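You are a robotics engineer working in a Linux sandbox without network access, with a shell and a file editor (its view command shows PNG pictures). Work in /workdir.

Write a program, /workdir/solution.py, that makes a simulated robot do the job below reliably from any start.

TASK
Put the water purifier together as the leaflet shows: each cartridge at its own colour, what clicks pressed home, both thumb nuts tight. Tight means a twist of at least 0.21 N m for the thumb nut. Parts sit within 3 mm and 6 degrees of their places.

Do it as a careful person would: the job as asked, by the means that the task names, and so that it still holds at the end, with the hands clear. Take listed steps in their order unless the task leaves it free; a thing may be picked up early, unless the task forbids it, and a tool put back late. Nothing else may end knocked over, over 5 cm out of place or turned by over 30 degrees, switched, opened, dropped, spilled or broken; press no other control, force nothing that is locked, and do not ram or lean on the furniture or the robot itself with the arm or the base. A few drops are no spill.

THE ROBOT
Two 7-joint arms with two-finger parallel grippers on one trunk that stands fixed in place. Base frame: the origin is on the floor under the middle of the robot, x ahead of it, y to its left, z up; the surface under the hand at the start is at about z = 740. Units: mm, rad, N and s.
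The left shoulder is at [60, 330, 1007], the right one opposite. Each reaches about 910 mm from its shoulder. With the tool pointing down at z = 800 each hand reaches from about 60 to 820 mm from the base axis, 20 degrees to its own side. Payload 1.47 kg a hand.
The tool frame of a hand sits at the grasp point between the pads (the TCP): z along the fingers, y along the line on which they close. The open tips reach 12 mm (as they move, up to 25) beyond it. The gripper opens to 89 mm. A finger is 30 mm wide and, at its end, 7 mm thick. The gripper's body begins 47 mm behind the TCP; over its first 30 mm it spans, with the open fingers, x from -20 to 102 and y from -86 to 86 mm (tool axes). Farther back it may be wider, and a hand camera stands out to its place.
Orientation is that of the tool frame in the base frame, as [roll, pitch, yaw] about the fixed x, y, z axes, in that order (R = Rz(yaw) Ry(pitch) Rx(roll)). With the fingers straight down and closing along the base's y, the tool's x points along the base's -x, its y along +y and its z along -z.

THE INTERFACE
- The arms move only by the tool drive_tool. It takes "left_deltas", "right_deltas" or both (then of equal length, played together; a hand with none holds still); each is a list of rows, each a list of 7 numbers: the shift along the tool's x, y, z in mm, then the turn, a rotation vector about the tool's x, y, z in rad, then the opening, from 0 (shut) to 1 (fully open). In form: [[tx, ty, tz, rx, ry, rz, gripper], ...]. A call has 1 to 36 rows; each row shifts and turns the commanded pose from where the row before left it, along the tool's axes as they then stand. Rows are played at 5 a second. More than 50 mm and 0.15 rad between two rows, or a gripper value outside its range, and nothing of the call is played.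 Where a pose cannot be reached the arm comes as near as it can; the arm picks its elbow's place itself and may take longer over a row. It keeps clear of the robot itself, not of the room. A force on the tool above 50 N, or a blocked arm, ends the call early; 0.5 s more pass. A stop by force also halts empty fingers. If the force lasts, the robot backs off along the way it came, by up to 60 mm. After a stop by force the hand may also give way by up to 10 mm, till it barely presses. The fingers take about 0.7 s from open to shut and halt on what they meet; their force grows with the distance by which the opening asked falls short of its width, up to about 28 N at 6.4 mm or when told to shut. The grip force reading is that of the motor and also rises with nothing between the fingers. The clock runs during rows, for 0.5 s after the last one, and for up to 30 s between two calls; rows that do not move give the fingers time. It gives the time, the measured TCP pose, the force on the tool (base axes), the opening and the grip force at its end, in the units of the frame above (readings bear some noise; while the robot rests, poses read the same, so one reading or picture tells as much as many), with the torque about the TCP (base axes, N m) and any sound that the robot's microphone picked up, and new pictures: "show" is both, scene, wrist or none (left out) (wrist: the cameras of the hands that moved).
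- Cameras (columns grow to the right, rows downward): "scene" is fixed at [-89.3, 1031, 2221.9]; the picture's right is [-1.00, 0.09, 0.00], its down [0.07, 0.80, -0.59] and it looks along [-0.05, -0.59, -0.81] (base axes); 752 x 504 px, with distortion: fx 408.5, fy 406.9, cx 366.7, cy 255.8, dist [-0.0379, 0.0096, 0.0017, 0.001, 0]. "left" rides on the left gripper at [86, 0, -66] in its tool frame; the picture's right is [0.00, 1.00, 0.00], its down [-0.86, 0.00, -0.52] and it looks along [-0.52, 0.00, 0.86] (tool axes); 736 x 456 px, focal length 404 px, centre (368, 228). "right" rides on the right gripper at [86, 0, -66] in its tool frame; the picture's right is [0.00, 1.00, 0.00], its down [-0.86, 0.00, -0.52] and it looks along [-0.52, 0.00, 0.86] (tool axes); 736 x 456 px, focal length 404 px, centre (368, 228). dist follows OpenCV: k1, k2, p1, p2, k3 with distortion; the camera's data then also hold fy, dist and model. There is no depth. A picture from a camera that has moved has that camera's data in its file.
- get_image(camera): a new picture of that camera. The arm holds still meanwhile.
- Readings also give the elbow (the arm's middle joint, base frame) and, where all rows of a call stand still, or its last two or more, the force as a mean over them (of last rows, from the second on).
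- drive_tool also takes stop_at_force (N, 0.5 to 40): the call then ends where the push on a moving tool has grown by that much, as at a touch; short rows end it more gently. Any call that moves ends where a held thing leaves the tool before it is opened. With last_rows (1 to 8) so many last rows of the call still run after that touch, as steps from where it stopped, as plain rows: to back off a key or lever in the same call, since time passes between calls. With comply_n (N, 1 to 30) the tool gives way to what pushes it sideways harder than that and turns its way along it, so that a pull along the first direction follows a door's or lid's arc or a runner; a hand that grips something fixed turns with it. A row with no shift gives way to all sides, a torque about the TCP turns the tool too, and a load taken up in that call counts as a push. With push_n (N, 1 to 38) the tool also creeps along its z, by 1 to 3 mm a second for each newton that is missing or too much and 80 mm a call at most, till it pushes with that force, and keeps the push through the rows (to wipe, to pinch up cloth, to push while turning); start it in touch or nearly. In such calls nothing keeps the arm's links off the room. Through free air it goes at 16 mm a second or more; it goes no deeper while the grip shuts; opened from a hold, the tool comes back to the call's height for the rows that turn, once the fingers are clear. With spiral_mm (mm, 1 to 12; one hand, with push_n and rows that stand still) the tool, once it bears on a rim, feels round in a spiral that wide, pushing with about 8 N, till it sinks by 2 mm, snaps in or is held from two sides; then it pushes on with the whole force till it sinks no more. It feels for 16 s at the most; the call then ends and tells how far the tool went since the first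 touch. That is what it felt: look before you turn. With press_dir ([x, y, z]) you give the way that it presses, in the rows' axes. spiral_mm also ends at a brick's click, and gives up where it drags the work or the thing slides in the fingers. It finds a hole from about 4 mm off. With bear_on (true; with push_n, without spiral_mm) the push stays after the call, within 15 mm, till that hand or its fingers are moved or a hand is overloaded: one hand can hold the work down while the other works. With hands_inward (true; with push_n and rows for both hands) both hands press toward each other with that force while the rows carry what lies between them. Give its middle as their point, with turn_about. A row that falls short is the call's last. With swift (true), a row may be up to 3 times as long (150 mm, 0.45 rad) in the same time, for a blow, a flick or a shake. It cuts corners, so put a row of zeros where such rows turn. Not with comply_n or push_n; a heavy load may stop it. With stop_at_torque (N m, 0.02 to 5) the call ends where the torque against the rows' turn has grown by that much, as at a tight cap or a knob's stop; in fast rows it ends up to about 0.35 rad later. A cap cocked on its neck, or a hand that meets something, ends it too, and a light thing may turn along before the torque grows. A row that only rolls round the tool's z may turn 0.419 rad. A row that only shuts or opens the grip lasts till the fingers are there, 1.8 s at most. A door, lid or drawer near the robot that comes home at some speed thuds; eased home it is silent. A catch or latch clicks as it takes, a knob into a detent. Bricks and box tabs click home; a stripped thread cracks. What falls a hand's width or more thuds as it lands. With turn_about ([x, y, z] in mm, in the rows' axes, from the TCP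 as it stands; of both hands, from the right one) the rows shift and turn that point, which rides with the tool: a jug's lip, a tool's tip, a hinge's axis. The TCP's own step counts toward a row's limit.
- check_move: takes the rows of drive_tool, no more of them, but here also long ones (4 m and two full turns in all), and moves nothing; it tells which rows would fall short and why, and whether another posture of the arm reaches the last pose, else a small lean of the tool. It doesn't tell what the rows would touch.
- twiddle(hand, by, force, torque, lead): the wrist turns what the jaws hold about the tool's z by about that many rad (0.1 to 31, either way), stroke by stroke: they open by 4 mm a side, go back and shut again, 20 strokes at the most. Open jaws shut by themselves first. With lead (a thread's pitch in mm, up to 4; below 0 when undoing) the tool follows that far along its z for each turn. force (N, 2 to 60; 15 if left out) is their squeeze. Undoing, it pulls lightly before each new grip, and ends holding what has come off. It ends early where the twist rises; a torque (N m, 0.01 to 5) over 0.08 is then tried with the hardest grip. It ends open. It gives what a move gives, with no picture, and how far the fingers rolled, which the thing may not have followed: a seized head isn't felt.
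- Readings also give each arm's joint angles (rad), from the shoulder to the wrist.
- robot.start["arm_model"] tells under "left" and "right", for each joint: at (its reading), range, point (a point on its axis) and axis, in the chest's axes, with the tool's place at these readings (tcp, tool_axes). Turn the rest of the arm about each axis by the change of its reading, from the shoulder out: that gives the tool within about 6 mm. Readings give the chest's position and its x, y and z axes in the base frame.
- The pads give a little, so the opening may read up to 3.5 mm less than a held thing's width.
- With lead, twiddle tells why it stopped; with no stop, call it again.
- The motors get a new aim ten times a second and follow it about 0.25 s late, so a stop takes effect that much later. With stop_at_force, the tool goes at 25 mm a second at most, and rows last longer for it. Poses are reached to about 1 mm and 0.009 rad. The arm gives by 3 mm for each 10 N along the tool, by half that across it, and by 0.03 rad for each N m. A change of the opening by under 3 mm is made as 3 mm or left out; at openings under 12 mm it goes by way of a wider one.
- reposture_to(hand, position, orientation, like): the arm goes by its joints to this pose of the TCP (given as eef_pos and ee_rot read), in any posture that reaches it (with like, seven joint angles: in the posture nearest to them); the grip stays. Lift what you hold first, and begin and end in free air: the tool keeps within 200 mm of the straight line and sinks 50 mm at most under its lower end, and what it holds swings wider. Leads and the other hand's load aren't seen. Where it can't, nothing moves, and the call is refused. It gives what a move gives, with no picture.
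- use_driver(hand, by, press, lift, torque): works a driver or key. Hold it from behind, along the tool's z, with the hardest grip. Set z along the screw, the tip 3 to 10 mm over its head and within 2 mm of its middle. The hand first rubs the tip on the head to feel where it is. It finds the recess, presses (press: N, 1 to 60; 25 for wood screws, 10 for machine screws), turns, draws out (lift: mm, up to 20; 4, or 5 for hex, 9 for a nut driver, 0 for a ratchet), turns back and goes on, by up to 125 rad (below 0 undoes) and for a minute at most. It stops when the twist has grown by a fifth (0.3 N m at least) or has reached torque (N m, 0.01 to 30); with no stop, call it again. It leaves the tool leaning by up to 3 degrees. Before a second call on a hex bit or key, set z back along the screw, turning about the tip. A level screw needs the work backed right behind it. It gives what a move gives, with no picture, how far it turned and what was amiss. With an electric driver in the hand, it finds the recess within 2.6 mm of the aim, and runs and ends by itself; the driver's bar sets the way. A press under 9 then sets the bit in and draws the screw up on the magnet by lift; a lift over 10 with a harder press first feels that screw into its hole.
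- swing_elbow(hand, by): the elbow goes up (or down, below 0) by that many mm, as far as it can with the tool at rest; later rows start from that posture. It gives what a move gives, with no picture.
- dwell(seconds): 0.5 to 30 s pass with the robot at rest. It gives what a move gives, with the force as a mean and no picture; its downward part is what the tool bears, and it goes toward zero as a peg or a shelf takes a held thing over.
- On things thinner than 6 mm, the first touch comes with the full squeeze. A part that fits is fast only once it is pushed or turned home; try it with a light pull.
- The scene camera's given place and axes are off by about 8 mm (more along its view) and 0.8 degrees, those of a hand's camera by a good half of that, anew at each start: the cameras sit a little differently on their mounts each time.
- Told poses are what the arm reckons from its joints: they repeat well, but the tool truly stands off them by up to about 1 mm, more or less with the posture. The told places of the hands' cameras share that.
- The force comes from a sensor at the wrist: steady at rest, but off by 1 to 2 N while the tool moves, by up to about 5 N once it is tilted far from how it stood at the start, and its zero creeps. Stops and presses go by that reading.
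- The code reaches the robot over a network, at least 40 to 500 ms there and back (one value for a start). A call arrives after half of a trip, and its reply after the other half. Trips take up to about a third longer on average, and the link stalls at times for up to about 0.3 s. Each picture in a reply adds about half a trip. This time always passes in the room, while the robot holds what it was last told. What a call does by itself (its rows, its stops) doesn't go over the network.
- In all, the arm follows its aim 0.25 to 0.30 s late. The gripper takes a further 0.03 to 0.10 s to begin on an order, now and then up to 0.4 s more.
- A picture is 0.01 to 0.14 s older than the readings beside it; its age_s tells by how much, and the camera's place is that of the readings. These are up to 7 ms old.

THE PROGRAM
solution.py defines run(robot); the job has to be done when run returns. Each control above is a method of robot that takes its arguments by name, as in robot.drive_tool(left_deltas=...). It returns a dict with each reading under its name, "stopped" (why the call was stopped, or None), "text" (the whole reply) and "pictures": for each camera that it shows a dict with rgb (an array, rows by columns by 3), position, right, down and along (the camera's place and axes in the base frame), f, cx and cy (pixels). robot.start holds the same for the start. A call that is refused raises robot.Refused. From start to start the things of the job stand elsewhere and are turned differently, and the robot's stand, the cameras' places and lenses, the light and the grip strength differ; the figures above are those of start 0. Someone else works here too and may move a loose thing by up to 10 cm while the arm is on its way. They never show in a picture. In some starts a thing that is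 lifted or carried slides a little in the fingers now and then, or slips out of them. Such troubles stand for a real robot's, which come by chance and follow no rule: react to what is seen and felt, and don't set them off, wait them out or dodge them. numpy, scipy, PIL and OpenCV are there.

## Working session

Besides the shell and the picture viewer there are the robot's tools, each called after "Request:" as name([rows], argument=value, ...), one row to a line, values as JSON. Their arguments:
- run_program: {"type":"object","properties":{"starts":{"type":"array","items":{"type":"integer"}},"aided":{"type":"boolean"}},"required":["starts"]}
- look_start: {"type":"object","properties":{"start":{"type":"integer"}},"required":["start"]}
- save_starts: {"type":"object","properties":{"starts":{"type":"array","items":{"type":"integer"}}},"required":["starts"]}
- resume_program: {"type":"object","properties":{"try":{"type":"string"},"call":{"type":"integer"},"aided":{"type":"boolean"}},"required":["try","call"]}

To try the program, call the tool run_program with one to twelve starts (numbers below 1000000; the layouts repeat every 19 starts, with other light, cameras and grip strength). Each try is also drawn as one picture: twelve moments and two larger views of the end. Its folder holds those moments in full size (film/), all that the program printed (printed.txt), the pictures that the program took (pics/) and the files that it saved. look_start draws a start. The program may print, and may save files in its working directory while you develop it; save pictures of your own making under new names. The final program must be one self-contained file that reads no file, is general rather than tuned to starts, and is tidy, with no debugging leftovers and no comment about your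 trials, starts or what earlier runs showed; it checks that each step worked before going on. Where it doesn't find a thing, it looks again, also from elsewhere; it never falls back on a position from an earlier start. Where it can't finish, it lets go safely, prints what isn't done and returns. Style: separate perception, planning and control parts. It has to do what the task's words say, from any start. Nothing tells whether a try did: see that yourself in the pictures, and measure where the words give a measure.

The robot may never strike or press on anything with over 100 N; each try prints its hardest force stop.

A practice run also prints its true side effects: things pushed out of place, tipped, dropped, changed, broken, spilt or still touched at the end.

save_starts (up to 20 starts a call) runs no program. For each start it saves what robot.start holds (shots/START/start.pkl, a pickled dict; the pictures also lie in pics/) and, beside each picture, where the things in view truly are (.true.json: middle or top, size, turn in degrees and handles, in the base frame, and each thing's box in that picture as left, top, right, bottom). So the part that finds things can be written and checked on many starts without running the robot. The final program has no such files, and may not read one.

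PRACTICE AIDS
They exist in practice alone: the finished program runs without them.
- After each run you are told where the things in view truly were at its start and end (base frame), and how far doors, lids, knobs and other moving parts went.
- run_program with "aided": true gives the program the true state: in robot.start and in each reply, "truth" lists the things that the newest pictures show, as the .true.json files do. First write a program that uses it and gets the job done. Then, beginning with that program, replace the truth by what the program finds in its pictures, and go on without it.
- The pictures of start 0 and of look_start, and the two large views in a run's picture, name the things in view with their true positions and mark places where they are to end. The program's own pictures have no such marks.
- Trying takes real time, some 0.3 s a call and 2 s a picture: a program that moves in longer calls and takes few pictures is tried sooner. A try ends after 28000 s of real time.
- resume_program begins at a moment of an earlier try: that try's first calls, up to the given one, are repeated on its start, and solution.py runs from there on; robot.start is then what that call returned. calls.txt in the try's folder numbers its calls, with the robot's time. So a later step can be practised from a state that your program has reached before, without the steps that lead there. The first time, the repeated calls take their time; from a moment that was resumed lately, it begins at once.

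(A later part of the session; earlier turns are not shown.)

```bash
cd /workdir && cat src/c_sight.py
```

```text
# ======================================================================================
# Perception
# ======================================================================================

# Typical log(red / green) and log(blue / green) of each paint, with the base as white.
TINTS = [(WHITE, 0.0, 0.0), (BOARD, 0.17, -0.2), (BOARD, 0.25, -0.35), (TABLE, -0.08, -0.085),
         (SLATE, -0.06, 0.09), (YELLOW, 0.17, -0.85), (GREEN, -0.4, -0.35), (BLUE, -0.35, 0.35),
         (RED, 0.7, -0.1), (TEAL, -0.55, -0.02)]
TINT_GRID = np.stack(np.meshgrid(*[np.arange(-200, 200) / 100] * 2, indexing="ij"), -1)
TINT_TABLE = np.array([t[0] for t in TINTS], np.uint8)[
    np.argmin([norm(TINT_GRID - t[1:], axis=2) for t in TINTS], 0)]

# How well a pixel's class (column) suits a surface's paint (row), given shade and gloss.
SUITS = np.eye(12, dtype=np.float32)
SUITS[WHITE, [GREY, BLACK]] = 0.8, 0.4
SUITS[BLACK, [GREY, SLATE]] = 0.5, 0.2
SUITS[SLATE, [GREY, BLACK]] = 0.6, 0.7
SUITS[SHINY, WHITE:] = 1


def classify(image, white):
    """The paint that each pixel shows."""
    level = np.log((cv2.GaussianBlur(image.astype(np.float32), (0, 0), 0.8) + 3) / np.float32(white + 3))
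    index = ((level[..., ::2] - level[..., 1:2]) * 100 + 200.5).clip(0, 399).astype(int)
    paints, light = TINT_TABLE[index[..., 0], index[..., 1]], level[..., 1]
    paints[(paints == WHITE) & (light < -0.45)] = GREY
    paints[(paints == GREY) & (light < -0.85)] = BLACK
    paints[(paints <= SLATE) & (light < np.where(paints == BOARD, -1.9, -1.4))] = BLACK
    return paints


def glitter(image):
    """From 0 to 1: how restless the brightness is round each pixel, as on polished metal."""
    level = np.log(image[..., 1].astype(np.float32) + 10)
    detail = abs(level - cv2.GaussianBlur(level, (0, 0), 3))
    return (cv2.GaussianBlur(detail, (0, 0), 2) * 15 - 0.2).clip(0, 1)


class Eye:
    """What is learnt about a hand's camera: how it sits on its mount, and its white."""

    def __init__(self):
        self.mount = np.zeros(6)
        self.white = np.array([190.0, 190.0, 190.0])
        self.tools = []

    def steady(self, camera, tool):
        """The tool's pose as it follows from the camera's, which bears less noise."""
        self.tools.append(inverse(camera) @ tool)
        tools = np.array(self.tools)
        return camera @ frame(tools[:, :3, 3].mean(0), Rotation.from_matrix(tools[:, :3, :3]).mean().as_matrix())


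class View:
    """One picture of a hand's camera, with the hand's pose and opening."""

    def __init__(self, picture, eye, tool, width):
        self.image = cv2.GaussianBlur(np.ascontiguousarray(picture["rgb"], np.uint8), (0, 0), 0.6)
        axes = np.stack([picture["right"], picture["down"], picture["along"]], 1)
        self.told = frame(picture["position"], Rotation.from_matrix(axes).as_matrix())
        self.eye, self.tool, self.width = eye, eye.steady(self.told, tool), width
        self.focal, self.middle = picture["f"], np.array([picture["cx"], picture["cy"]], float)
        self.size = np.array(self.image.shape[1::-1])
        self.drift = np.zeros(6)
        self.fingers = Shape([Solid(box(*b), shows="none") for b in finger_boxes(width)])
        self.paints = classify(self.image, eye.white)

    @property
    def pose(self):
        offset = self.eye.mount + self.drift
        return self.told @ frame(offset[:3], turn(offset[3:]))

    def project(self, points, margin=0):
        """Pixels of points, and which of them lie in the picture."""
        pose = self.pose
        x, y, z = (pose[:3, :3].T @ (points - pose[:3, 3]).reshape(-1, 3).T).reshape(3, *points.shape[:-1])
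        scale = self.focal / np.maximum(z, 1)
        x, y = self.middle[0] + x * scale, self.middle[1] + y * scale
        right, bottom = self.size - 1 - margin
        return np.stack([x, y], -1), (z > 15) & (x >= margin) & (x <= right) & (y >= margin) & (y <= bottom)

    def at_height(self, pixels, z):
        """Where the rays through pixels meet a level."""
        pose = self.pose
        rays = np.c_[(pixels - self.middle) / self.focal, np.ones(len(pixels))] @ pose[:3, :3].T
        return pose[:3, 3] + rays * ((z - pose[2, 3]) / np.minimum(rays[:, 2], -1e-3))[:, None]

    def cover(self, bodies, margin):
        """Which pixels are taken up by the fingers or by shapes at given poses."""
        mask = np.zeros(self.image.shape[:2], np.uint8)
        back = inverse(self.pose)
        for shape, pose in [*bodies, (self.fingers, self.tool)]:
            for solid in shape.solids:
                corners = place(pose, solid.corners)
                corners = corners[place(back, corners)[:, 2] > 10]
                if len(corners) > 2:
                    outline = cv2.convexHull(np.rint(self.project(corners)[0]).astype(np.int32))
                    cv2.fillConvexPoly(mask, outline, 1)
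        return cv2.dilate(mask, np.ones((2 * margin + 1,) * 2, np.uint8)) > 0

    def read(self, picture, pixels):
        x, y = ((pixels[..., k] + 0.5).clip(0, self.size[k] - 1).astype(np.int32) for k in (0, 1))
        return picture.reshape(-1, *picture.shape[2:]).take(y * self.size[0] + x, 0)


class Match:
    """The edges of a shape at a pose, matched with those of a picture within `reach` px.
    An outline must border on the right paint; a lenient match takes any strong edge too."""

    def __init__(self, view, shape, pose, others, reach, lenient=False):
        camera = view.pose
        eye = camera[:3, 3]
        sight = place(inverse(pose), eye) - shape.points
        front1, front2 = (sight * shape.normals1).sum(1), (sight * shape.normals2).sum(1)
        outline = (front1 > 0) != (front2 > 0)
        crease = shape.crease & (np.minimum(front1, front2) > 0.12 * norm(sight, axis=1))
        pixels, inside = view.project(place(pose, shape.points), 4)
        index = np.flatnonzero((outline | crease) & inside)
        points = place(pose, shape.points[index])
        outward = unit(shape.normals1 + shape.normals2)[index] @ pose[:3, :3].T
        clear = ~shape.hides(pose, points + 0.4 * outward, eye, -0.1)
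        for other, at in [*others, (view.fingers, view.tool)]:
            clear &= ~other.hides(at, points + 3 * unit(eye - points), eye, 1.0)
        index, self.points, outward = index[clear], points[clear], outward[clear]
        self.index, self.pixels, self.outline = index, pixels[index], outline[index]

        local = place(inverse(camera), self.points)
        plane = np.cross(local, shape.tangents[index] @ (camera[:3, :3].T @ pose[:3, :3]).T)
        plane *= np.where((plane * (outward @ camera[:3, :3])).sum(1) < 0, -1, 1)[:, None]
        plane /= norm(plane[:, :2], axis=1, keepdims=True) + 1e-9
        self.normals = plane[:, :2]
        self.slopes = plane @ camera[:3, :3].T * view.focal / local[:, 2:]
        slant = norm(np.cross(unit(self.points - eye), shape.tangents[index] @ pose[:3, :3].T), axis=1)
        self.length = shape.length[index] * slant * view.focal / local[:, 2]
        self.paint, self.faint = shape.paint[index], shape.faint[index]
        self.tolerance = (0.6 * view.focal / local[:, 2]).clip(1.3, 2.5)
        self.offsets, self.trust = self._search(view, reach, lenient)

    def _search(self, view, reach, lenient):
        if not len(self.points):
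            return np.zeros(0), np.zeros(0)
        step = 0.5 if reach < 5 else 1.0
        lag, count = int(1 / step), int(reach / step)
        along = np.arange(-count - 4 * lag, count + 4 * lag + 1) * step
        line = (self.pixels[:, None] + along[:, None] * self.normals[:, None]).astype(np.float32)
        aside = (self.normals[:, None, ::-1] * [1, -1]).astype(np.float32)
        profile = sum(cv2.remap(view.image, line + k * aside, None, cv2.INTER_LINEAR,
                                borderMode=cv2.BORDER_REPLICATE).astype(np.float32)
                      for k in (-1, 0, 1)) / 3
        worn = SUITS[self.paint[:, None], view.read(view.paints, line)].cumsum(1) / (3 * lag)
        spots = np.arange(4 * lag, len(along) - 4 * lag)
        steep = [norm(profile[:, spots + k + 1] - profile[:, spots + k - 1], axis=2) / (2 * step)
                 for k in (-1, 0, 1)]
        inner = worn[:, spots - lag] - worn[:, spots - 4 * lag]
        outer = worn[:, spots + 4 * lag - 1] - worn[:, spots + lag - 1]
        fitting = np.where(self.outline[:, None], inner - outer, np.minimum(inner, outer))
        least = np.select([self.paint < 0, self.paint == SHINY], [1.0, 0.6], 0.03)[:, None]
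        fitting = np.maximum(fitting.clip(least, 1), lenient * (steep[1] / 25 - 0.3).clip(0, 0.7))
        trust = fitting * (steep[1] / 8).clip(0, 1) * (steep[1] >= np.maximum(steep[0], steep[2]))
        merit = trust * steep[1] ** 0.3 * np.exp(-(along[spots] / reach) ** 2)
        best = np.arange(len(line)), merit.argmax(1)
        before, peak, after = (s[best] for s in steep)
        nudge = 0.5 * (before - after) / np.minimum(before - 2 * peak + after, -1e-3)
        return along[spots][best[1]] + step * nudge.clip(-0.5, 0.5), trust[best]

    def agreement(self):
        """Length of the edges that are found in place, and of all that should show (px)."""
        found = (abs(self.offsets) < self.tolerance) * (self.trust * 2).clip(0, 1)
        return np.array([found, np.where(self.faint, found, 1)]) @ self.length


class Guess:
    """A shape's pose to be adjusted to views, with how far it may stray along given axes."""

    def __init__(self, shape, pose, views, others, slack, axes=np.eye(3), lenient=False):
        self.shape, self.pose, self.views, self.others = shape, pose.copy(), views, others
        self.anchor, self.lenient = pose.copy(), lenient
        self.stiffness = np.kron(np.eye(2), axes.T) / np.array(slack, float)[:, None]

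    @property
    def centre(self):
        return place(self.pose, self.shape.centre)

    def strayed(self):
        return np.r_[self.centre - place(self.anchor, self.shape.centre),
                     turn_vector(self.pose[:3, :3] @ self.anchor[:3, :3].T)]

    def matches(self, reach):
        return [Match(view, self.shape, self.pose, self.others, reach, self.lenient) for view in self.views]

    def weigh(self):
        """Notes the share of its edges that are found, and the evidence that they give."""
        found, due = sum((m.agreement() for m in self.matches(3)), np.zeros(2))
        self.agreement, self.evidence, self.due = found / (due + 10), found - 0.7 * (due - found), due
        return self


DRIFT_SLACK = np.array([0.4, 0.4, 0.4, 0.002, 0.002, 0.002])
MOUNT_SLACK = np.array([3, 3, 6, 0.012, 0.012, 0.012])


def adjust(guesses, reaches, drifting=(), eyes=()):
    """Moves the guesses onto the edges in their views (robust Gauss-Newton). The drift of
    the views in `drifting` and the mounts of `eyes` are estimated along with them."""
    column = {item: slice(6 * k, 6 * k + 6) for k, item in enumerate([*guesses, *drifting, *eyes])}
    size = 6 * len(column)
    for reach in reaches:
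        prior, pull = np.zeros((size, size)), np.zeros(size)
        for item, where in column.items():
            if item in guesses:
                stiffness, strayed = item.stiffness, item.strayed()
            elif item in eyes:
                stiffness, strayed = np.diag(1 / MOUNT_SLACK), item.mount
            else:
                stiffness, strayed = np.diag(1 / DRIFT_SLACK), item.drift
            prior[where, where] = stiffness.T @ stiffness
            pull[where] = -prior[where, where] @ strayed
        rows, offsets, weights = [np.zeros((0, size))], [[]], [[]]
        for guess in guesses:
            for view, match in zip(guess.views, guess.matches(reach)):
                block, camera = np.zeros((len(match.points), size)), view.pose
                block[:, column[guess]] = np.c_[match.slopes,
                                                np.cross(match.points - guess.centre, match.slopes)]
                lever = np.cross(match.points - camera[:3, 3], match.slopes)
                for item in (view, view.eye):
                    if item in column:
                        block[:, column[item]] = -np.c_[match.slopes @ camera[:3, :3],
                                                        lever @ camera[:3, :3]]
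                rows.append(block)
                offsets.append(match.offsets)
                weights.append(match.trust * np.minimum(match.length, 8) / 6)
        rows, offsets, weights = np.vstack(rows), np.concatenate(offsets), np.concatenate(weights)
        change = np.zeros(size)
        for scale in np.array([0.6, 0.4, 0.25, 0.2, 0.2]) * reach:
            weighted = rows.T * (weights / (1 + ((offsets - rows @ change) / scale) ** 2))
            change = np.linalg.solve(weighted @ rows + prior, weighted @ offsets + pull)
        for item, where in column.items():
            if item in guesses:
                item.pose = shifted(turned(item.pose, change[where][3:], item.centre), change[where][:3])
            elif item in eyes:
                item.mount = item.mount + change[where]
            else:
                item.drift = item.drift + change[where]
```

```bash
cd /workdir && sed -n 1,300p src/d_scene.py
```

```text
FREE = (8, 8, 8, 0.3, 0.3, 0.5)
LEVEL = (8, 8, 8, 0.004, 0.004, 0.5)
RESTING = (8, 8, 0.3, 0.004, 0.004, 0.5)
SURE, CLEAR, PLAIN = 0.5, 0.75, 0.85
CELL, AREA_CORNER, AREA_CELLS = 4.0, np.array([200.0, -800.0]), (225, 400)


def moved(kind, first, second):
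    """How far the farthest point of a part goes between two poses."""
    points = kind.skin if kind.turns else kind.skin * EZ
    return norm(place(first, points) - place(second, points), axis=1).max()


def rests_of(kind, up):
    """The axes of a part that may point up; of a round part's sides, the one nearest `up`."""
    if not kind.turns:
        return np.array([rest if rest[2] else unit(up * [1, 1, 0] + 1e-9 * EX) for rest in kind.rests])
    return np.vstack([kind.rests, -kind.rests[kind.rests[:, 2] == 0]])


def lies_flat(kind, pose):
    return (rests_of(kind, pose[2, :3]) @ pose[2, :3]).max() > 0.99


def shown(maps, points, weights=1.0):
    """The mean of each view's map (value, weight) over groups of points (n, k, 3)."""
    weights = np.broadcast_to(weights, points.shape[:2])
    total, weight = 0, 0.4 * weights.sum(1) + 1e-6
    for view, values in maps.items():
        pixels, inside = view.project(points)
        value = np.einsum("nkc,nk->nc", view.read(values, pixels), inside * weights)
        total, weight = total + value[:, 0], weight + value[:, 1]
    return total / weight


def sightings(guess, points, ahead=0.0):
    """Yields each view of a guess, the pixels of points, and which of them are open to view.
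    What stands up to `ahead` mm in front of a point does not count as hiding it."""
    for view in guess.views:
        (pixels, open_to_view), eye = view.project(points), view.pose[:3, 3]
        for shape, pose in guess.others:
            open_to_view &= ~shape.hides(pose, points + ahead * unit(eye - points), eye, 0.0)
        yield view, pixels, open_to_view & ~view.fingers.hides(view.tool, points, eye, 0.0)


def roughness(bar):
    """How much the colour jumps along a guess at the bar. The row of links has nearly the
    same edges as the bar, but not its unbroken face."""
    points, jumps = place(bar.pose, box([0], np.arange(-125, 126, 5), [3])), [np.zeros(3)]
    for view, pixels, open_to_view in sightings(bar, points, 12):
        steps = norm(np.diff(np.log(view.read(view.image, pixels) + 10.0), axis=0), axis=1)
        jumps.append(steps[open_to_view[1:] & open_to_view[:-1]])
    return np.concatenate(jumps).mean()


def hole_evidence(bar):
    """How far the holes bear out a guess at the bar: only they tell where it is lengthwise."""
    return Guess(BAR_HOLES, bar.pose, bar.views, bar.others, FREE).weigh().evidence


def hole_shifts(bar):
    """The likeliest shifts of a guess at the bar that put its holes on round spots."""
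    along, top, apart = np.arange(-300.0, 301), 6.0 * (bar.pose[2, 2] > 0), int(POST_YS[0] - POST_YS[1])
    points = place(bar.pose, along[:, None, None] * EY + np.vstack([top * EZ, ring(8, top, count=8)]))
    spots = np.zeros(len(along))
    for view in bar.views:
        pixels, inside = view.project(points)
        colours = view.read(view.image, pixels).astype(float)
        spots += inside.all(1) * norm(colours[:, 1:] - colours[:, :1], axis=2).min(1)
    merit = gaussian_filter1d(spots[:-apart] + spots[apart:], 2)
    peaks = np.flatnonzero(merit == maximum_filter1d(merit, 13))
    return along[peaks[np.argsort(-merit[peaks])[:3]]] + apart / 2


class Part:
    """A piece of the kit: where it is (None if lost) and the views that show it there."""

    def __init__(self, kind):
        self.kind, self.pose, self.views, self.agreement = kind, None, [], 0.0
        self.slot, self.last_pose, self.misses, self.decoys = None, None, 0, []

    def lose(self):
        if self.pose is not None:
            self.last_pose = self.pose
        if self.slot is not None:
            self.slot.part, self.slot.tight = None, False
        self.pose, self.views, self.slot = None, [], None

    def doubt(self):
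        """Loses the part, and notes its place as a false one unless it was seen clearly."""
        if self.agreement < CLEAR:
            self.decoys.append(self.centre)
        self.lose()

    def take(self, guess):
        self.pose, self.views, self.agreement = guess.pose, guess.views, guess.agreement

    @property
    def centre(self):
        return place(self.pose, self.kind.shape.centre)


class Scene:
    """All that is known of the things on the table."""

    def __init__(self):
        self.eyes = {side: Eye() for side in SIDES}
        self.chance = np.random.default_rng(1)
        self.base, self.board, self.base_doubtful = Part(BASE), None, False
        self.socket_paints, self.stands, self.surveyed = [], {}, False
        self.parts = [Part(kind) for kind in (*CARTRIDGES.values(), KNOB, BAR, GRID, LINK,
                                              LINK, SPOUT, NUT, NUT)]
        self.seen, self.bare = np.zeros((2, *AREA_CELLS))
        self.furniture = np.zeros(AREA_CELLS)

    def bodies(self, *but):
        return [(part.kind.shape, part.pose) for part in (self.base, *self.parts)
                if part.pose is not None and part not in but]

    def home_for(self, part, slot):
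        """The pose at home in a slot that is nearest to how the part is turned now."""
        home = self.base.pose @ slot.home
        if part.kind is BAR and part.pose[2, 2] < 0:
            home = home @ turned(frame(), np.pi * EY, BAR.middle)
        upright = turn(shortest_turn(part.pose[:3, 2], home[:3, 2])) @ part.pose[:3, :3]
        angle, turns = heading(frame(rotation=home[:3, :3].T @ upright)), part.kind.turns
        if turns:
            angle = np.round(angle * turns / (2 * np.pi)) * 2 * np.pi / turns
        return home @ spin(angle * EZ)

    def ground(self, points):
        """The height of the board or the table under points."""
        local = place(inverse(self.board), points)
        on_board = (abs(local[..., :2]) < BOARD_SHAPE.corners.max(0)[:2]).all(-1)
        return self.board[2, 3] - np.where(on_board, 0, BOARD_THICKNESS)

    # ---- The base, which also serves to calibrate the cameras

    def find_base(self, view):
        """Looks for four discs of different colours in a row. Tells whether it found them."""
        level = TABLE_TOP + BOARD_THICKNESS
        discs = []
        for paint in CARTRIDGE_PAINTS:
            _, _, stats, middles = cv2.connectedComponentsWithStats(np.uint8(view.paints == paint))
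            spots = view.at_height(middles[1:], level + PLATE_TOP)
            depth = place(inverse(view.pose), spots)[:, 2]
            areas = stats[1:, cv2.CC_STAT_AREA] * (depth / view.focal) ** 2
            discs += [(paint, spot) for spot, area in zip(spots, areas) if 120 < area < 700]
        best = None
        for (_, first), (_, last) in itertools.permutations(discs, 2):
            if abs(norm(first - last) - (SOCKET_YS[0] - SOCKET_YS[-1])) > 15:
                continue
            along = unit(first - last)
            pose = frame((first + last) / 2 - PLATE_TOP * EZ, np.c_[np.cross(along, EZ), along, EZ])
            sockets = [place(pose, np.array([0, y, PLATE_TOP])) for y in SOCKET_YS]
            paints = [next((p for p, spot in discs if norm(spot - s) < 9), None) for s in sockets]
            if set(paints) == set(CARTRIDGE_PAINTS):
                guess = Guess(BASE.shape, pose, [view], [], (20, 20, 8, 0.01, 0.01, 0.1))
                adjust([guess], (10, 7, 5, 4, 3, 2))
                guess.weigh()
                if guess.agreement > 0.6 and (best is None or guess.agreement > best.agreement):
                    best, self.socket_paints = guess, paints
        if best is not None:
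            self.base.pose = best.pose
        return best is not None

    def calibrate(self, views):
        """Fits the base and the cameras' mounts and whites to views from many sides."""
        eyes = list({view.eye: None for view in views})
        level = frame([*self.base.pose[:2, 3], TABLE_TOP + BOARD_THICKNESS], turn(heading(self.base.pose) * EZ))
        guess = Guess(BASE.shape, level, views, [], (20, 20, 0.5, 0.0005, 0.0005, 0.1))
        adjust([guess], (16, 16, 12, 10, 7, 5, 4), eyes=eyes)
        adjust([guess], (3, 2.5, 2, 2), views, eyes)
        self.base.pose = guess.pose
        top = place(guess.pose, box((-30, 30), (-60, 0, 60), [BLOCK_TOP]))
        for eye in eyes:
            own = [view for view in views if view.eye is eye]
            eye.white = np.median(np.vstack([view.read(view.image, view.project(top)[0])[view.project(top)[1]]
                                             for view in own]), 0)
            for view in own:
                view.paints = classify(view.image, eye.white)
        return guess.weigh().agreement > 0.7

    def find_board(self, views):
        guess = Guess(BOARD_SHAPE, self.base.pose, views, self.bodies(), (60, 60, 0.01, 1e-4, 1e-4, 0.2))
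        adjust([guess], (60, 40, 20, 10, 5, 3))
        self.board = guess.pose

    # ---- Furniture: whatever large thing covers the table beside the board

    def map_furniture(self, views):
        """Maps what covers the table. Next to the board, rounded corners are taken as square."""
        cells = AREA_CORNER + CELL * np.moveaxis(np.indices(AREA_CELLS), 0, -1)
        points = np.dstack([cells, np.full(AREA_CELLS, self.board[2, 3] - BOARD_THICKNESS)])
        on_board = self.ground(points) > points[..., 2] + 1
        for view in views:
            pixels, inside = view.project(points)
            inside &= ~view.read(view.cover([(BOARD_SHAPE, self.board), *self.bodies()], 3), pixels)
            table = cv2.erode(np.uint8(view.paints == TABLE), np.ones((3, 3), np.uint8))
            self.seen += inside
            self.bare += inside & (view.read(table, pixels) > 0)
        nearest = distance_transform_edt((self.seen == 0) | on_board, return_distances=False, return_indices=True)
        covered = np.uint8((self.bare <= 0.3 * self.seen)[tuple(nearest)] & ~on_board)
        covered = cv2.morphologyEx(covered, cv2.MORPH_CLOSE, np.ones((5, 5), np.uint8))
        covered = cv2.morphologyEx(covered, cv2.MORPH_OPEN, np.ones((17, 17), np.uint8))
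        for margin in ((51, 1), (1, 91)):
            beside = covered & cv2.dilate(np.uint8(on_board), np.ones(margin, np.uint8))
            for column, row, columns, rows, _ in cv2.connectedComponentsWithStats(beside)[2][1:]:
                piece = np.s_[row:row + rows, column:column + columns]
                if beside[piece].mean() > 0.6:
                    covered[piece] |= ~on_board[piece]
        self.furniture = CELL * (cv2.distanceTransform(covered, cv2.DIST_L2, 5)
                                 - cv2.distanceTransform(1 - covered, cv2.DIST_L2, 5)).clip(-99, 99)

    def into_furniture(self, points):
        """How far points stand within the furniture's outline; below zero beside it."""
        index = (points[..., :2] - AREA_CORNER) / CELL
        return map_coordinates(self.furniture, np.moveaxis(index, -1, 0), order=1, mode="nearest")

    # ---- Close looks at things whose place is roughly known

    def track(self, part, view, slack, jolts=(), axes=np.eye(3)):
        """The part fitted to one view. Unless that is clear, it is tried from nudged and
        from jolted poses too. Of two fits that are as good, the nearer one is taken."""
        others, best, most = self.bodies(part), None, -np.inf
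        nudges = np.c_[2 * STAR, 0 * STAR]
        for jolt, reach, enough in [(np.zeros(6), 7, 1), *[(nudge, 5, 0.9) for nudge in nudges],
                                    *[(jolt, 14, CLEAR + 0.05) for jolt in (np.zeros(6), *jolts)]]:
            if best is not None and best.agreement > enough:
                break
            guess = Guess(part.kind.shape, part.pose, [view], others, slack, axes, lenient=True)
            guess.pose = shifted(turned(part.pose, axes @ jolt[3:], part.centre), axes @ jolt[:3])
            adjust([guess], [r for r in (14, 10, 7, 5, 3.5, 3, 2.5) if r <= reach])
            guess.weigh()
            merit = guess.evidence - 0.03 * guess.due * min(moved(part.kind, part.pose, guess.pose), 4)
            if merit > most:
                best, most = guess, merit
        return best

    def confirm(self, part, view):
        """Refines where a part lies, or finds it nearby. Tells whether it still lay there."""
        guess, before = self.track(part, view, (2, 2, 0.6, 0.02, 0.02, 0.05)), part.pose
        belied = part.kind is BAR and not self.on_studs(guess.pose) and hole_evidence(guess) < -5
        if self.convincing(part.kind, guess) and moved(part.kind, before, guess.pose) < 5 and not belied:
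            rival = guess if part.kind is BAR else self._best_of_kin(part.kind, guess)
            mistaken = rival.agreement > guess.agreement + 0.08 and rival.evidence > guess.evidence
            part.take(rival if mistaken else guess)
            return not mistaken
        self.find(part, [view], part.centre, least=PLAIN)
        return False

    def track_held(self, part, view):
        """Refines how a part sits between the fingers. Tells whether it could be made out."""
        jolts = [np.array([x, 0, z, 0, angle, 0]) for x, z, angle in
                 ((0, 7, 0), (0, -7, 0), (7, 0, 0), (-7, 0, 0), (0, 0, 0.2), (0, 0, -0.2),
                  (0, 14, 0), (0, 0, 0.4), (0, 0, -0.4))]
        guess = self.track(part, view, (2, 0.6, 1.5, 0.02, 0.06, 0.02), jolts, view.tool[:3, :3])
        if self.recognised(part.kind, guess):
            part.take(guess)
            return True
        return False

    def track_base(self, view):
        """Refines the base's pose, and that of all that is fitted to it."""
        jolts = [np.array([x, y, 0, 0, 0, 0]) for x in (-8, 8) for y in (-8, 8)]
        guess = self.track(self.base, view, (2, 2, 0.5, 0.002, 0.002, 0.01), jolts)
        if guess.agreement > SURE:
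            self.move_base(guess.pose)
        return guess.agreement > SURE or guess.due < 150

    def move_base(self, pose):
        for part in self.parts:
            if part.slot is not None:
                part.pose = pose @ inverse(self.base.pose) @ part.pose
        self.base.pose = pose

    def refind_base(self, views):
        """Searches the views for a base that has been pushed. Tells whether it is found."""
        fitted = [part for part in self.parts if part.slot is not None]
        others, pose = self.bodies(self.base, *fitted), self.base.pose
        maps = {view: np.dstack([SUITS[WHITE, view.paints], np.ones(view.paints.shape, np.float32)])
                * ~view.cover(others, 1)[..., None] for view in views}
        inner = box(np.linspace(-112, 39, 7), np.linspace(-149, 149, 13), [PLATE_TOP])
        outer = np.vstack([box((-126, 53), np.linspace(-150, 150, 13), [0]),
                           box(np.linspace(-115, 42, 7), (-163, 163), [0])])
        poses = pose[None]
        for spread_mm in (50, 20, 10, 5, 3, 1.5):
            jolt = self.chance.normal(0, spread_mm, (600, 3))
            poses = poses[np.arange(600) % len(poses)] @ frame(jolt * (1, 1, 0), turn(jolt * EZ / 250))
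            poses = poses[np.argsort(shown(maps, place(poses, outer)) - shown(maps, place(poses, inner)))[:15]]
        for candidate in poses[:5]:
            self.move_base(candidate)
            guess = Guess(BASE.shape, candidate, views, self.bodies(self.base), (20, 20, 0.5, 0.002, 0.002, 0.2))
            adjust([guess], (14, 10, 7, 5, 3, 2))
            if guess.weigh().agreement > 0.65:
                self.move_base(guess.pose)
                return True
        self.move_base(pose)
```

```bash
cd /workdir && sed -n 301,600p src/d_scene.py
```

```text
        return False

    def audit(self, views, *but):
        """Searches anew for the parts, unless they are fast, whose places the views show to be empty."""
        for part in self.parts:
            fast = part.slot is not None and (part.slot.clicks or part.slot.tight or part.kind is BAR)
            if part.pose is not None and part not in but and not fast and self._is_gone(part, views):
                self.find(part, views, part.centre)

    def _is_gone(self, part, views):
        guess = Guess(part.kind.shape, part.pose, views, self.bodies(part), FREE).weigh()
        if part.kind.paint == SHINY:
            doubtful = guess.due > 300 and guess.agreement < 0.55
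            return doubtful and self.refine(part.kind, part.pose, views, guess.others).agreement < 0.55
        suits = self.suits(part.kind, guess)
        return len(suits) > 24 and suits.mean() < (0.4 if guess.agreement < 0.3 else 0.2)

    def inspect(self, views):
        """Counts a fitted part as lost if the views show none of its paint where it should be."""
        for part in self.parts:
            if part.slot is not None and part.kind.paint != SHINY:
                suits = self.suits(part.kind, Guess(part.kind.shape, part.pose, views, self.bodies(part), FREE))
                if len(suits) > 17 and suits.mean() < 0.15:
                    part.lose()

    # ---- Loose parts

    def find(self, part, views, near=None, within=160, least=SURE, hints=()):
        """Searches the views for a part, anywhere or near a point. Tells whether it is found."""
        part.lose()
        best = None
        for guess in self._guesses(part, views, near, within, hints) if views else ():
            lone = len(guess.views) < 2 <= len(views)
            if part.kind is BAR and self.on_studs(guess.pose) and self.recognised(BAR, guess):
                best = guess
                break
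            if self._credible(part, guess, lone, least):
                best = guess if best is None or guess.evidence > best.evidence else best
                if guess.agreement > CLEAR and not lone:
                    break
        if best is not None:
            part.take(best)
        return best is not None

    def _guesses(self, part, views, near, within, hints):
        """Yields fits of a part: at hints, at patches of its paint, then round the near misses."""
        kind, others, tried = part.kind, self.bodies(part), []
        hints = [*hints] + [part.last_pose] * (part.last_pose is not None)
        proposals = [self._propose(kind, views, others, near, within, on_base)
                     for on_base in (False, True)[:1 + self.surveyed]]
        for pose in itertools.chain(hints, *proposals):
            tried.append(self._best_of_kin(kind, self.refine(kind, pose, views, others)))
            yield tried[-1]
        tried = [guess for guess in tried if len(guess.views) > 1 and guess.agreement > 0.35]
        for guess in sorted(tried, key=lambda guess: -guess.evidence)[:2 * self.surveyed]:
            yield self._best_of_kin(kind, self._climb(kind, guess))

    def _climb(self, kind, guess):
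        """The best fit that comes of jolting a guess again and again."""
        def merit(fit):
            return fit.evidence - 0.2 * fit.due * (not self.possible(kind, fit.pose, fit.others))

        most = merit(guess)
        for size in np.linspace(8, 3, 24):
            jolt = self.chance.normal(0, size, 6)
            pose = turned(guess.pose, guess.pose[:3, :3] @ (jolt[3:] * kind.nimbleness), guess.centre)
            toward_eye = np.mean([unit(view.pose[:3, 3] - guess.centre) for view in guess.views], 0)
            pose = shifted(pose, 0.5 * jolt[:3] + self.chance.normal(0, 1.5 * size) * toward_eye)
            rival = Guess(kind.shape, pose, guess.views, guess.others, FREE)
            adjust([rival], (8, 5, 3, 2))
            if merit(rival.weigh()) > most:
                guess, most = rival, merit(rival)
        return guess

    def _credible(self, part, guess, lone, least):
        """Whether a guess may be taken for the part. It needs clearer proof if only one of
        the views shows it, or if the part was sought there in vain before."""
        kind, flat = part.kind, lies_flat(part.kind, guess.pose)
        if kind is BAR and (len(guess.views) < 2 or hole_evidence(guess) < 20):
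            return False
        if lone and not flat:
            return False
        if (kind is BAR and not flat) or any(norm(guess.centre - spot) < 20 for spot in part.decoys):
            least = PLAIN
        least = max(least, CLEAR * (lone and self.surveyed))
        return self.convincing(kind, guess, least) and self.possible(kind, guess.pose, guess.others)

    def find_missing(self, views):
        """Searches for all parts that are not known: the clear cases first, the doubtful twice."""
        missing = [part for part in self.parts if part.pose is None]
        for part in missing:
            self.find(part, views, least=SURE if part.kind in CARTRIDGES.values() else 0.7)
        for part in missing + missing:
            if part.pose is None or part.agreement < CLEAR:
                self.find(part, views)
        for part in missing:
            self.note_stand(part)
        self.surveyed = True

    def note_stand(self, part):
        """Notes the holder in which the spout stands, or the blocks on which the bar lies."""
        shape = {SPOUT: SPOUT_HOLDER, BAR: BAR_BLOCKS}.get(part.kind)
        if shape and part.pose is not None and abs(part.pose[2, 2]) > 0.95 and shape not in self.stands:
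            level = frame(part.pose[:3, 3], turn(heading(part.pose) * EZ))
            level[2, 3] = self.ground(level[:3, 3]) if part.kind is SPOUT else part.centre[2] - 3
            self.stands[shape] = level

    def convincing(self, kind, guess, least=SURE):
        """Whether edges and paint bear a guess out. Gloss may hide the paint of a clear one."""
        if kind is BAR and roughness(guess) > 0.11:
            return False
        if kind.paint == SHINY and guess.agreement > max(least, PLAIN):
            return True
        glossy = kind.paint == SHINY or guess.agreement > CLEAR
        return guess.agreement > least and self.suits(kind, guess).mean() > (0.25 if glossy else 0.5)

    def recognised(self, kind, guess):
        """Whether a part is made out where it has just been held or put."""
        if kind is BAR and self.on_studs(guess.pose):
            return self.convincing(kind, guess, CLEAR)
        return guess.agreement > 0.65 or self.convincing(kind, guess, 0.4)

    def on_studs(self, pose):
        """Whether the bar, at a pose, has the studs in its holes."""
        holes = place(inverse(self.base.pose) @ pose, box([0], POST_YS, [3]))
        return (norm(abs(holes) - (0, POST_YS[0], POST_TOP + 3), axis=1) < 7).all()

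    def possible(self, kind, pose, others):
        """Whether a part could stay in a pose: it has to lie flat on the ground or bear on
        something, and must not stand within anything."""
        probes, points, back = place(pose, kind.probes), place(pose, kind.shape.points), inverse(pose)
        sunk = self.sinking(kind, pose)
        within, borne = np.zeros(len(probes), bool), self.into_furniture(points).max() > -5
        for shape, at in [*others, *self.stands.items()]:
            if norm(place(at, shape.centre) - place(pose, kind.shape.centre)) < shape.radius + kind.shape.radius + 4:
                stars = place(inverse(at), probes)[:, None] + 1.5 * STAR
                within |= np.any([solid.contains(stars) for solid in shape.solids], 0).all(1)
                borne |= shape.distance(place(inverse(at), points)).min() < 3.5
                borne |= kind.shape.distance(place(back @ at, shape.corners)).min() < 3.5
        borne |= kind.shape.distance(place(back @ self.board, BOARD_SHAPE.points)).min() < 4
        borne |= lies_flat(kind, pose) and sunk > (-18 if kind is BAR else -3)
        return borne and sunk < 4 and within.mean() < 0.15

    def _best_of_kin(self, kind, guess):
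        """Tries the poses in which a part would look much the same."""
        if guess.agreement < 0.22 or kind in (SPOUT, BASE) or (kind is BAR and self.on_studs(guess.pose)):
            return guess
        if kind is BAR:
            changes = [frame(shift * EY) for shift in hole_shifts(guess)]
        elif kind in (LINK, NUT, KNOB):
            axis = EY if kind is LINK else unit(np.cross(guess.pose[2, :3], EZ) + 1e-9 * EX)
            changes = [turned(frame(), k * np.pi / 2 * axis, kind.middle) for k in (1, 2, 3)]
        else:
            changes = [turned(frame(), np.pi * EX, kind.middle)]
        rivals = [guess]
        for pose in guess.pose @ np.array(changes):
            rise = self.sinking(kind, pose) - self.sinking(kind, guess.pose) if kind in (NUT, KNOB) else 0
            rivals.append(self.refine(kind, shifted(pose, rise * EZ), guess.views, guess.others))
        odds = np.array([1 + 0.15 * (r.pose[2, 2] > 0.7) - 0.3 * (not self.possible(kind, r.pose, r.others))
                         for r in rivals])
        agreement = odds * [rival.agreement for rival in rivals]
        evidence = odds * [rival.evidence for rival in rivals]
        best = rivals[np.where(agreement > agreement.max() - 0.15, evidence, -np.inf).argmax()]
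        return self._best_of_kin(kind, best) if best.evidence > 1.02 * abs(guess.evidence) else best

    def sinking(self, kind, pose):
        """How deep a part's lowest corner lies under the ground; below zero if it floats."""
        corners = place(pose, kind.shape.corners)
        return (self.ground(corners) - corners[:, 2]).max()

    def refine(self, kind, pose, views, others, reaches=(8, 6, 4, 3, 2.5, 2)):
        """Fits a pose freely, then as lying flat if that suits the pictures as well."""
        views = [view for view in views if view.project(place(pose, kind.probes))[1].mean() > 0.3]
        free = Guess(kind.shape, pose, views, others, FREE)
        adjust([free], reaches)
        free.weigh()
        up = free.pose[2, :3]
        rests = rests_of(kind, up)
        rest = free.pose[:3, :3] @ rests[(rests @ up).argmax()]
        level = turned(free.pose, shortest_turn(rest, EZ), free.centre)
        raised = kind is BAR and self.sinking(kind, level) < -6
        level = shifted(level, EZ * self.sinking(kind, level) * (not raised))
        far = norm(place(level, kind.probes) - place(free.pose, kind.probes), axis=1).max() > 7
        possible = self.possible(kind, free.pose, others)
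        if far and (free.agreement < 0.3 or (free.agreement > CLEAR and possible)):
            return free
        flat = Guess(kind.shape, level, views, others, LEVEL if raised else RESTING)
        adjust([flat], reaches if far else (4, 2.5, 2))
        flat.weigh()
        margin = 0 if far else 0.2 if kind is BAR else 0.06
        return free if possible and free.agreement > flat.agreement + margin else flat

    @staticmethod
    def suits(kind, guess):
        """How well the pixels within a guess suit the part's paint."""
        values = [SUITS[kind.paint, view.read(view.paints, pixels[open_to_view])]
                  for view, pixels, open_to_view in sightings(guess, place(guess.pose, kind.probes))]
        return np.concatenate([np.zeros(3), *values])

    def _propose(self, kind, views, others, near, within, on_base):
        """Yields rough poses at which a part fills a patch of its paint in all views."""
        explained = [body for body in others if not (on_base and body[0] is BASE.shape)]
        headroom = STUD_TOP if on_base else 20
        seed_maps, crowd_maps, maps, seeds = {}, {}, {}, [np.zeros((0, 3))]
        for view in views:
            free = ~view.cover(explained, 2)
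            known = np.where(view.cover(others, 1), np.float32(0.2), np.float32(1))
            suits = patch = SUITS[kind.paint, view.paints] * free
            if kind is SPOUT:
                patch = np.float32(view.paints == SLATE) * free
                suits = np.maximum(suits, glitter(view.image) * ~view.cover(explained, 5))
            seed_maps[view], crowd_maps[view], maps[view] = (
                np.dstack([cv2.GaussianBlur(m, (0, 0), 1.2), np.maximum(known, m)])
                for m in (patch, np.maximum(patch, 1 - known), suits))
            spots = np.argwhere(seed_maps[view][..., 0] > 0.45)[:, ::-1]
            if len(spots):
                spots = spots[self.chance.integers(len(spots), size=min(30000, 4 * len(spots)))]
                spots = view.at_height(spots, TABLE_TOP + 5 + (headroom + 35) * self.chance.random(len(spots)))
                index = (spots[:, :2] - AREA_CORNER) / CELL
                spots = spots[((index > 0) & (index < AREA_CELLS)).all(1) & (self.into_furniture(spots) < 0)]
                if near is not None:
                    spots = spots[norm(spots[:, :2] - near[:2], axis=1) < within]
                seeds.append(spots[:2500])
        seeds = np.vstack(seeds)
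        worth = shown(seed_maps, seeds[:, None] + 4 * STAR)
        seeds, worth = seeds[worth > 0.2], worth[worth > 0.2]
        worth *= 1 - 0.7 * shown(crowd_maps, seeds[:, None] + ring(min(kind.shape.radius + 10, 40), 0, count=10))
        worth *= (1 - 0.015 * (seeds[:, 2] - self.ground(seeds) - 2 * kind.shape.half[2] - headroom + 20)).clip(0.5, 1)
        for _ in range(16):
            seeds, worth = seeds[worth > 0.15], worth[worth > 0.15]
            if not len(seeds):
                return
            top = seeds[worth.argmax()]
            close = norm(seeds - top, axis=1) < np.clip(0.6 * kind.shape.radius, 15, 50)
            facing = {view: m for view, m in maps.items() if view.project(top, -2 * kind.shape.radius)[1]}
            value, pose = self._evolve(kind, seeds[close & (worth > 0.6 * worth.max())], facing, headroom)
            covers = {view: np.dstack([view.cover([(kind.shape, pose)], 3), np.ones_like(m[..., 0])])
                      for view, m in facing.items()}
            worth[close | (shown(covers, seeds[:, None]) > 0.35)] = 0
            if value > 0.15 and self.into_furniture(place(pose, kind.probes)).mean() < 0:
                yield pose

    def _evolve(self, kind, seeds, maps, headroom):
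        """The best pose that a random search finds round the seeds, with its merit."""
        chance, count = self.chance, 900
        ups = np.array([shortest_turn(rest, EZ) for rest in rests_of(kind, EX)])
        rotations = turn(chance.uniform(0, 7, (count, 1)) * EZ) @ turn(ups[chance.integers(len(ups), size=count)])
        flat = chance.random(count) < 0.6
        rotations[~flat] = turn(chance.normal(0, 0.3, ((~flat).sum(), 3))) @ rotations[~flat]
        inner = kind.probes[chance.integers(len(kind.probes), size=count)]
        inner = (kind.middle + 7 * EZ if kind is SPOUT else inner * 0.7 + kind.middle * 0.3) - kind.shape.centre
        centres = seeds[chance.integers(len(seeds), size=count)] - (rotations @ inner[..., None])[..., 0]
        hull = kind.shape.corners[::max(1, len(kind.shape.corners) // 40)]
        for spread_mm in (6, 5, 4, 3, 2, 1.5, 1, 0):
            poses = frame(centres - rotations @ kind.shape.centre, rotations)
            corners = place(poses, hull)
            sunk = (self.ground(corners) - corners[..., 2]).max(1)
            rise = (sunk - np.where(flat, 0, sunk.clip(-headroom, 2)))[:, None] * EZ
            poses, centres = shifted(poses, rise), centres + rise
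            level = np.exp(-(poses[:, 2, :3] @ kind.shell_normals.T / 0.4) ** 2)
            values = (shown(maps, place(poses, kind.probes)) + 0.02 * flat
                      - 0.4 * shown(maps, place(poses, kind.shell), level))
            order = np.argsort(-values)
            if not spread_mm:
                return values[order[0]], poses[order[0]]
            pick = np.repeat(np.r_[order[flat[order]][:int(3 * spread_mm)],
                                   order[~flat[order]][:int(3 * spread_mm)]], 10)
            flat, jolt = flat[pick], chance.normal(0, spread_mm, (len(pick), 6))
            jolt[::10], jolt[flat, 3:5] = 0, 0
            centres = centres[pick] + 0.7 * jolt[:, :3]
            rotations = turn(jolt[:, 3:] / kind.shape.radius) @ rotations[pick]
```

```bash
cd /workdir && sed -n 1,330p src/f_control.py
```

```text
# ======================================================================================
# Control
# ======================================================================================

class Mishap(Exception):
    """A step did not go as planned. The job can go on from a fresh look."""


class Obstacle(Mishap):
    """A hand has met something where nothing should be."""


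class Refusal(Mishap):
    """The robot did not take a call; nothing has moved."""


class Rig:
    """The robot, its newest readings, and whether the last thing heard was a part clicking home."""

    def __init__(self, robot):
        self.robot, self.reply, self.clicked = robot, robot.start, False

    def call(self, name, **arguments):
        try:
            self.reply = getattr(self.robot, name)(**arguments)
        except self.robot.Refused as refusal:
            raise Refusal(f"the robot refused a move: {refusal}") from refusal
        sounds = " ".join(line for line in self.reply["text"].splitlines() if line.startswith("heard"))
        for sound in re.findall("snap|click|pop", sounds):
            self.clicked = sound != "pop"
        stop = self.reply["stopped"] or ""
        if any(word in stop for word in ("left the tool", "limit", "blocked")):
            raise Mishap(stop)
        return bool(stop)


class Hand:
    """One arm with its gripper and camera."""

    def __init__(self, rig, side, arm, eye):
        self.rig, self.side, self.arm, self.eye = rig, side, arm, eye
        self.outward = 1 if side == "left" else -1
        self.asked, self.aim, self.parked = FULL_OPENING, None, False
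        self.part, self.part_in_tool, self.part_width = None, None, None

    def reading(self, name):
        return np.array(self.rig.reply[f"{self.side}_{name}"], float)

    @property
    def pose(self):
        return frame(self.reading("eef_pos"), Rotation.from_euler("xyz", self.reading("ee_rot")).as_matrix())

    @property
    def commanded(self):
        """The pose from which the next row starts. It is steadier than the measured one."""
        return self.pose if self.aim is None else self.aim

    @property
    def joints(self):
        return self.reading("joint angles")

    @property
    def width(self):
        return float(self.reading("gripper_width"))

    def play(self, steps, **options):
        """Plays steps (shift and turn in the tool's axes). Tells whether a stop ended them."""
        rows = [[*map(float, step), self.asked / FULL_OPENING] for step in steps]
        aim, self.aim, self.parked = self.commanded, None, False
        stopped = any(self.rig.call("drive_tool", **{self.side + "_deltas": rows[k:k + 36]}, **options)
                      for k in range(0, len(rows), 36))
        if not stopped and "push_n" not in options and "out of reach" not in self.rig.reply["text"]:
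            self.aim = functools.reduce(np.matmul, frame(steps[:, :3], turn(steps[:, 3:])), aim)
        return stopped

    def follow(self, poses, **options):
        poses = np.concatenate([self.commanded[None], poses])
        steps = inverse(poses[:-1]) @ poses[1:]
        return self.play(np.c_[steps[:, :3, 3], turn_vector(steps[:, :3, :3])], **options)

    def glide(self, target, step=30.0, **options):
        """Goes straight to a pose. Tells whether a stop ended the move."""
        return self.follow(between(self.commanded, target, step, 0.12), **options)

    def swing(self, target, posture):
        """Goes by the joints to a pose in free air, or else by rows along the same way."""
        self.aim, self.parked = None, False
        try:
            self.rig.call("reposture_to", hand=self.side, position=target[:3, 3].tolist(), like=posture.tolist(),
                          orientation=Rotation.from_matrix(target[:3, :3]).as_euler("xyz").tolist())
            self.aim = target
        except Refusal:
            way = [self.pose, *self.arm.chain(np.linspace(self.joints, posture, 12)[1:-1])[0], target]
            self.follow(np.concatenate([between(a, b, 30, 0.12) for a, b in zip(way, way[1:])]))
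        self.expect(target)

    def expect(self, target):
        distance, angle = gap(self.pose, target)
        if distance > 6 or angle > 0.08:
            self.aim = None
            raise Mishap(f"the {self.side} hand fell short by {distance:.0f} mm")

    def open(self, width):
        if abs(width - self.asked) > 2:
            self.asked = min(width, FULL_OPENING)
            self.play(np.zeros((1, 6)))

    def shut(self):
        self.asked = 0.0
        self.play(np.zeros((1, 6)))

    def holds(self, width):
        return -5 < self.width - width < 4

    def look(self):
        parked = self.parked
        self.play(np.zeros((1, 6)), show="wrist")
        self.parked = parked
        view = View(self.rig.reply["pictures"][self.side], self.eye, self.pose, self.width)
        if self.aim is None or gap(self.aim, view.tool)[0] > 1.5:
            self.aim = view.tool
        return view

    def feel_in(self, width):
        """Feels round in a spiral for the opening on whose rim the held part bears."""
        self.play(np.zeros((3, 6)), push_n=10, spiral_mm=width, press_dir=(-self.pose[2, :3]).tolist())
        self.ease()

    def ease(self):
        """Takes back as much of the command as makes the tool press down."""
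        if gap(self.commanded, self.pose)[0] > 3:
            self.glide(self.pose, 8)
        for _ in range(8):
            force = self.reading("contact_force")[2]
            if force < 7:
                return
            self.glide(shifted(self.commanded, 0.4 * force * EZ))
            self.aim = None

    def body(self):
        """Balls round the hand and what it holds."""
        width = float(round(self.width))
        if self.part is None:
            return hand_balls(width, width)
        return np.vstack([hand_balls(width, width), balls(1, place(self.part_in_tool, self.part.kind.skin))])


# Where each camera looks at first: offset from the base (ahead, outward), yaw, tilt, distance.
FIRST_LOOKS = ((630, 60), (630, 220), (480, 100), (700, 150))
BASE_LOOKS = ((-36, 0, -80, -15, 300), (-36, 30, 90, 35, 300))
TABLE_LOOKS = ((40, 290, 0, -5, 360), (-180, 250, 0, 5, 360), (-20, 330, -70, 25, 330))
PARKING = (280, 450, 1080)
NUT_WIDTH, NUT_OPENING, PITCH, TIGHT, WRIST_RANGE = 29.0, 42.0, 1.25, 0.32, 2.7
HARD_PRESS, RISKY, MOST_MISHAPS, MOST_MOVES = 34.0, 30.0, 25, 110


class Job:
    """Puts the kit together, step by step."""

    def __init__(self, robot):
        self.rig, self.scene = Rig(robot), Scene()
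        self.planner = Planner(self.scene, robot.start)
        self.hands = {side: Hand(self.rig, side, self.planner.arms[side], self.scene.eyes[side])
                      for side in SIDES}
        self.steps = []

    # ---- Getting about

    def park(self, hand):
        if not hand.parked:
            target = frame(np.multiply(PARKING, (1, hand.outward, 1)), turn(np.pi * EX))
            self.go(hand, target, hand.arm.posture(target[None])[0][0])
            hand.parked = True

    def travel(self, hand, target, posture):
        """Takes a hand through free air to a pose, with the other one out of the way."""
        for other in self.hands.values():
            if other is not hand:
                self.park(other)
        self.go(hand, target, posture)

    def go(self, hand, target, posture):
        if self.scene.board is None:
            hand.swing(target, posture)
            return
        room = Room(self.scene, hand.part)
        way = self.planner.route(hand.side, hand.joints, target, posture, hand.body(), room, hand.part is not None)
        if way is None:
            raise Mishap(f"no free way for the {hand.side} hand")
        if gap(hand.pose, way[0][0])[0] > 8:
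            hand.glide(way[0][0])
        for corner in way[1:]:
            hand.swing(*corner)
        if max(np.divide(gap(hand.pose, target), (2, 0.02))) > 1 and hand.glide(target, 20, stop_at_force=10):
            raise Obstacle(f"the {hand.side} hand met something on its way")
        hand.expect(target)

    def look_from(self, hand, tool, posture):
        """A list with the view from a pose; it is empty if the hand does not get there."""
        try:
            hand.open(FULL_OPENING if self.is_free(hand) else hand.asked)
            self.travel(hand, tool, posture)
        except Mishap:
            self.recover()
            return []
        hand.open(FULL_OPENING)
        return [hand.look()]

    def looks_round(self, point):
        """Yields the growing list of views of a point from several sides."""
        views = []
        for yaws, tilt in (((180, 150, 210), 0), ((90, 110, 130), 25), ((270, 250, 230), 25), ((180, 160, 200), -20)):
            tools = np.array([viewpoint(point, rad(yaw), rad(tilt), 300) for yaw in yaws])
            found = self.planner.best_posture(tools, FULL_OPENING)
            if found is not None:
                views = views + self.look_from(self.hands[found[0]], *found[1:])
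                yield views

    def is_free(self, hand):
        return self.scene.board is None or Room(self.scene).free(carried(hand.pose[None], hand.body()), 40)[0] > 30

    # ---- Finding things

    def survey_view(self, hand, point, yaw, tilt, distance):
        tool = viewpoint(point, np.pi + hand.outward * rad(yaw), rad(tilt), distance)
        postures, reached = hand.arm.posture(tool[None])
        return self.look_from(hand, tool, postures[0]) if reached[0] else []

    def survey_side(self, hand, looks):
        views = []
        for ahead, outward, *direction in looks:
            offset = (ahead, hand.outward * outward, 0)
            views += self.survey_view(hand, self.scene.base.pose[:3, 3] + offset, *direction)
        return views

    def survey(self):
        """Finds the base, calibrates the cameras on it, and finds the parts and the furniture."""
        scene, views = self.scene, []
        for (x, y), hand in itertools.product(FIRST_LOOKS, self.hands.values()):
            views = self.survey_view(hand, np.array([x, hand.outward * y, TABLE_TOP + BOARD_THICKNESS]), 0, 0, 390)
            if views and scene.find_base(views[0]):
                break
        else:
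            raise Mishap("the base is not to be seen")
        other, = set(self.hands.values()) - {hand}
        views += self.survey_side(hand, BASE_LOOKS + TABLE_LOOKS)
        views += self.survey_side(other, ((-15, 60, 0, 0, 390), *BASE_LOOKS, *TABLE_LOOKS))
        if not scene.calibrate(views):
            raise Mishap("the views of the base do not agree")
        scene.find_board(views)
        scene.map_furniture(views)
        scene.find_missing(views)
        self.steps = leaflet(scene.socket_paints)

    def search(self, part, slots):
        """Looks for a part near where it was last seen, then all over the table."""
        def found(views, *where):
            scene.audit(views, part)
            return scene.find(part, views, *where, hints=hints)

        scene, views = self.scene, []
        hints = [scene.base.pose @ shifted(slot.home, slot.thread * EZ) for slot in slots]
        if part.last_pose is not None:
            near = np.array([*place(part.last_pose, part.kind.shape.centre)[:2], TABLE_TOP + 20])
            for views in self.looks_round(near):
                if len(views) > 1 and found(views, near, 220, CLEAR):
                    return
            if found(views, near, 300):
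                return
        for hand in self.hands.values():
            if found(self.survey_side(hand, TABLE_LOOKS + BASE_LOOKS)):
                return
        for x, y in itertools.product((380, 560, 780), (150, -150, 420, -420)):
            looks = itertools.islice(self.looks_round(np.array([x, y, TABLE_TOP])), 2)
            if found(max(looks, key=len, default=[])):
                return
        part.decoys.clear()
        raise Mishap(f"the {part.kind.name} is not to be seen")

    def search_base(self):
        for views in self.looks_round(place(self.scene.base.pose, BASE.middle)):
            if len(views) > 1 and self.scene.refind_base(views):
                self.scene.base_doubtful = False
                self.scene.audit(views)
                return
        raise Mishap("the base is not to be seen")

    # ---- Handling

    def approach(self, move, opening):
        """Brings a hand in front of a part. Gives the tool's pose at the part as it is seen
        from there, or None if the part no longer lies as it did."""
        scene, hand, part = self.scene, self.hands[move.side], move.part
        start = backed(move.pick.tool, LOOK_BACK)
        if opening < hand.asked:
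            hand.open(opening)
        self.travel(hand, start, hand.arm.solve(move.pick.joints[None], start)[0][0])
        hand.open(opening)
        view, tool_in_part = hand.look(), inverse(part.pose) @ move.pick.tool
        scene.audit([view], part)
        if BASE.shape.distance(place(inverse(scene.base.pose), part.centre[None]))[0] < 40:
            scene.track_base(view)
        if not scene.confirm(part, view):
            return None
        tool = part.pose @ tool_in_part
        if gap(backed(tool, LOOK_BACK), hand.pose)[0] > 2:
            hand.glide(backed(tool, LOOK_BACK - 5))
        return tool

    def grasp(self, move):
        """Closes a hand on a part. Tells whether it did; it doesn't if the part has been moved."""
        hand, part = self.hands[move.side], move.part
        tool = self.approach(move, self.planner.opening(move))
        if tool is None:
            return False
        part.misses += 1
        if hand.glide(tool, 4, stop_at_force=6) and gap(hand.pose, tool)[0] > 3:
            raise Mishap(f"a finger met something on its way to the {part.kind.name}")
        hand.shut()
        if not hand.holds(move.grip.width):
            part.doubt()
            raise Mishap(f"the fingers did not close on the {part.kind.name}")
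        centred = inverse(hand.pose) @ tool
        hand.part, hand.part_width = part, move.grip.width
        hand.part_in_tool = frame(centred[:3, 3] * (1, 0, 1)) @ inverse(move.grip.settled)
        part.pose, part.misses, self.rig.clicked = hand.pose @ hand.part_in_tool, 0, False
        return True
```

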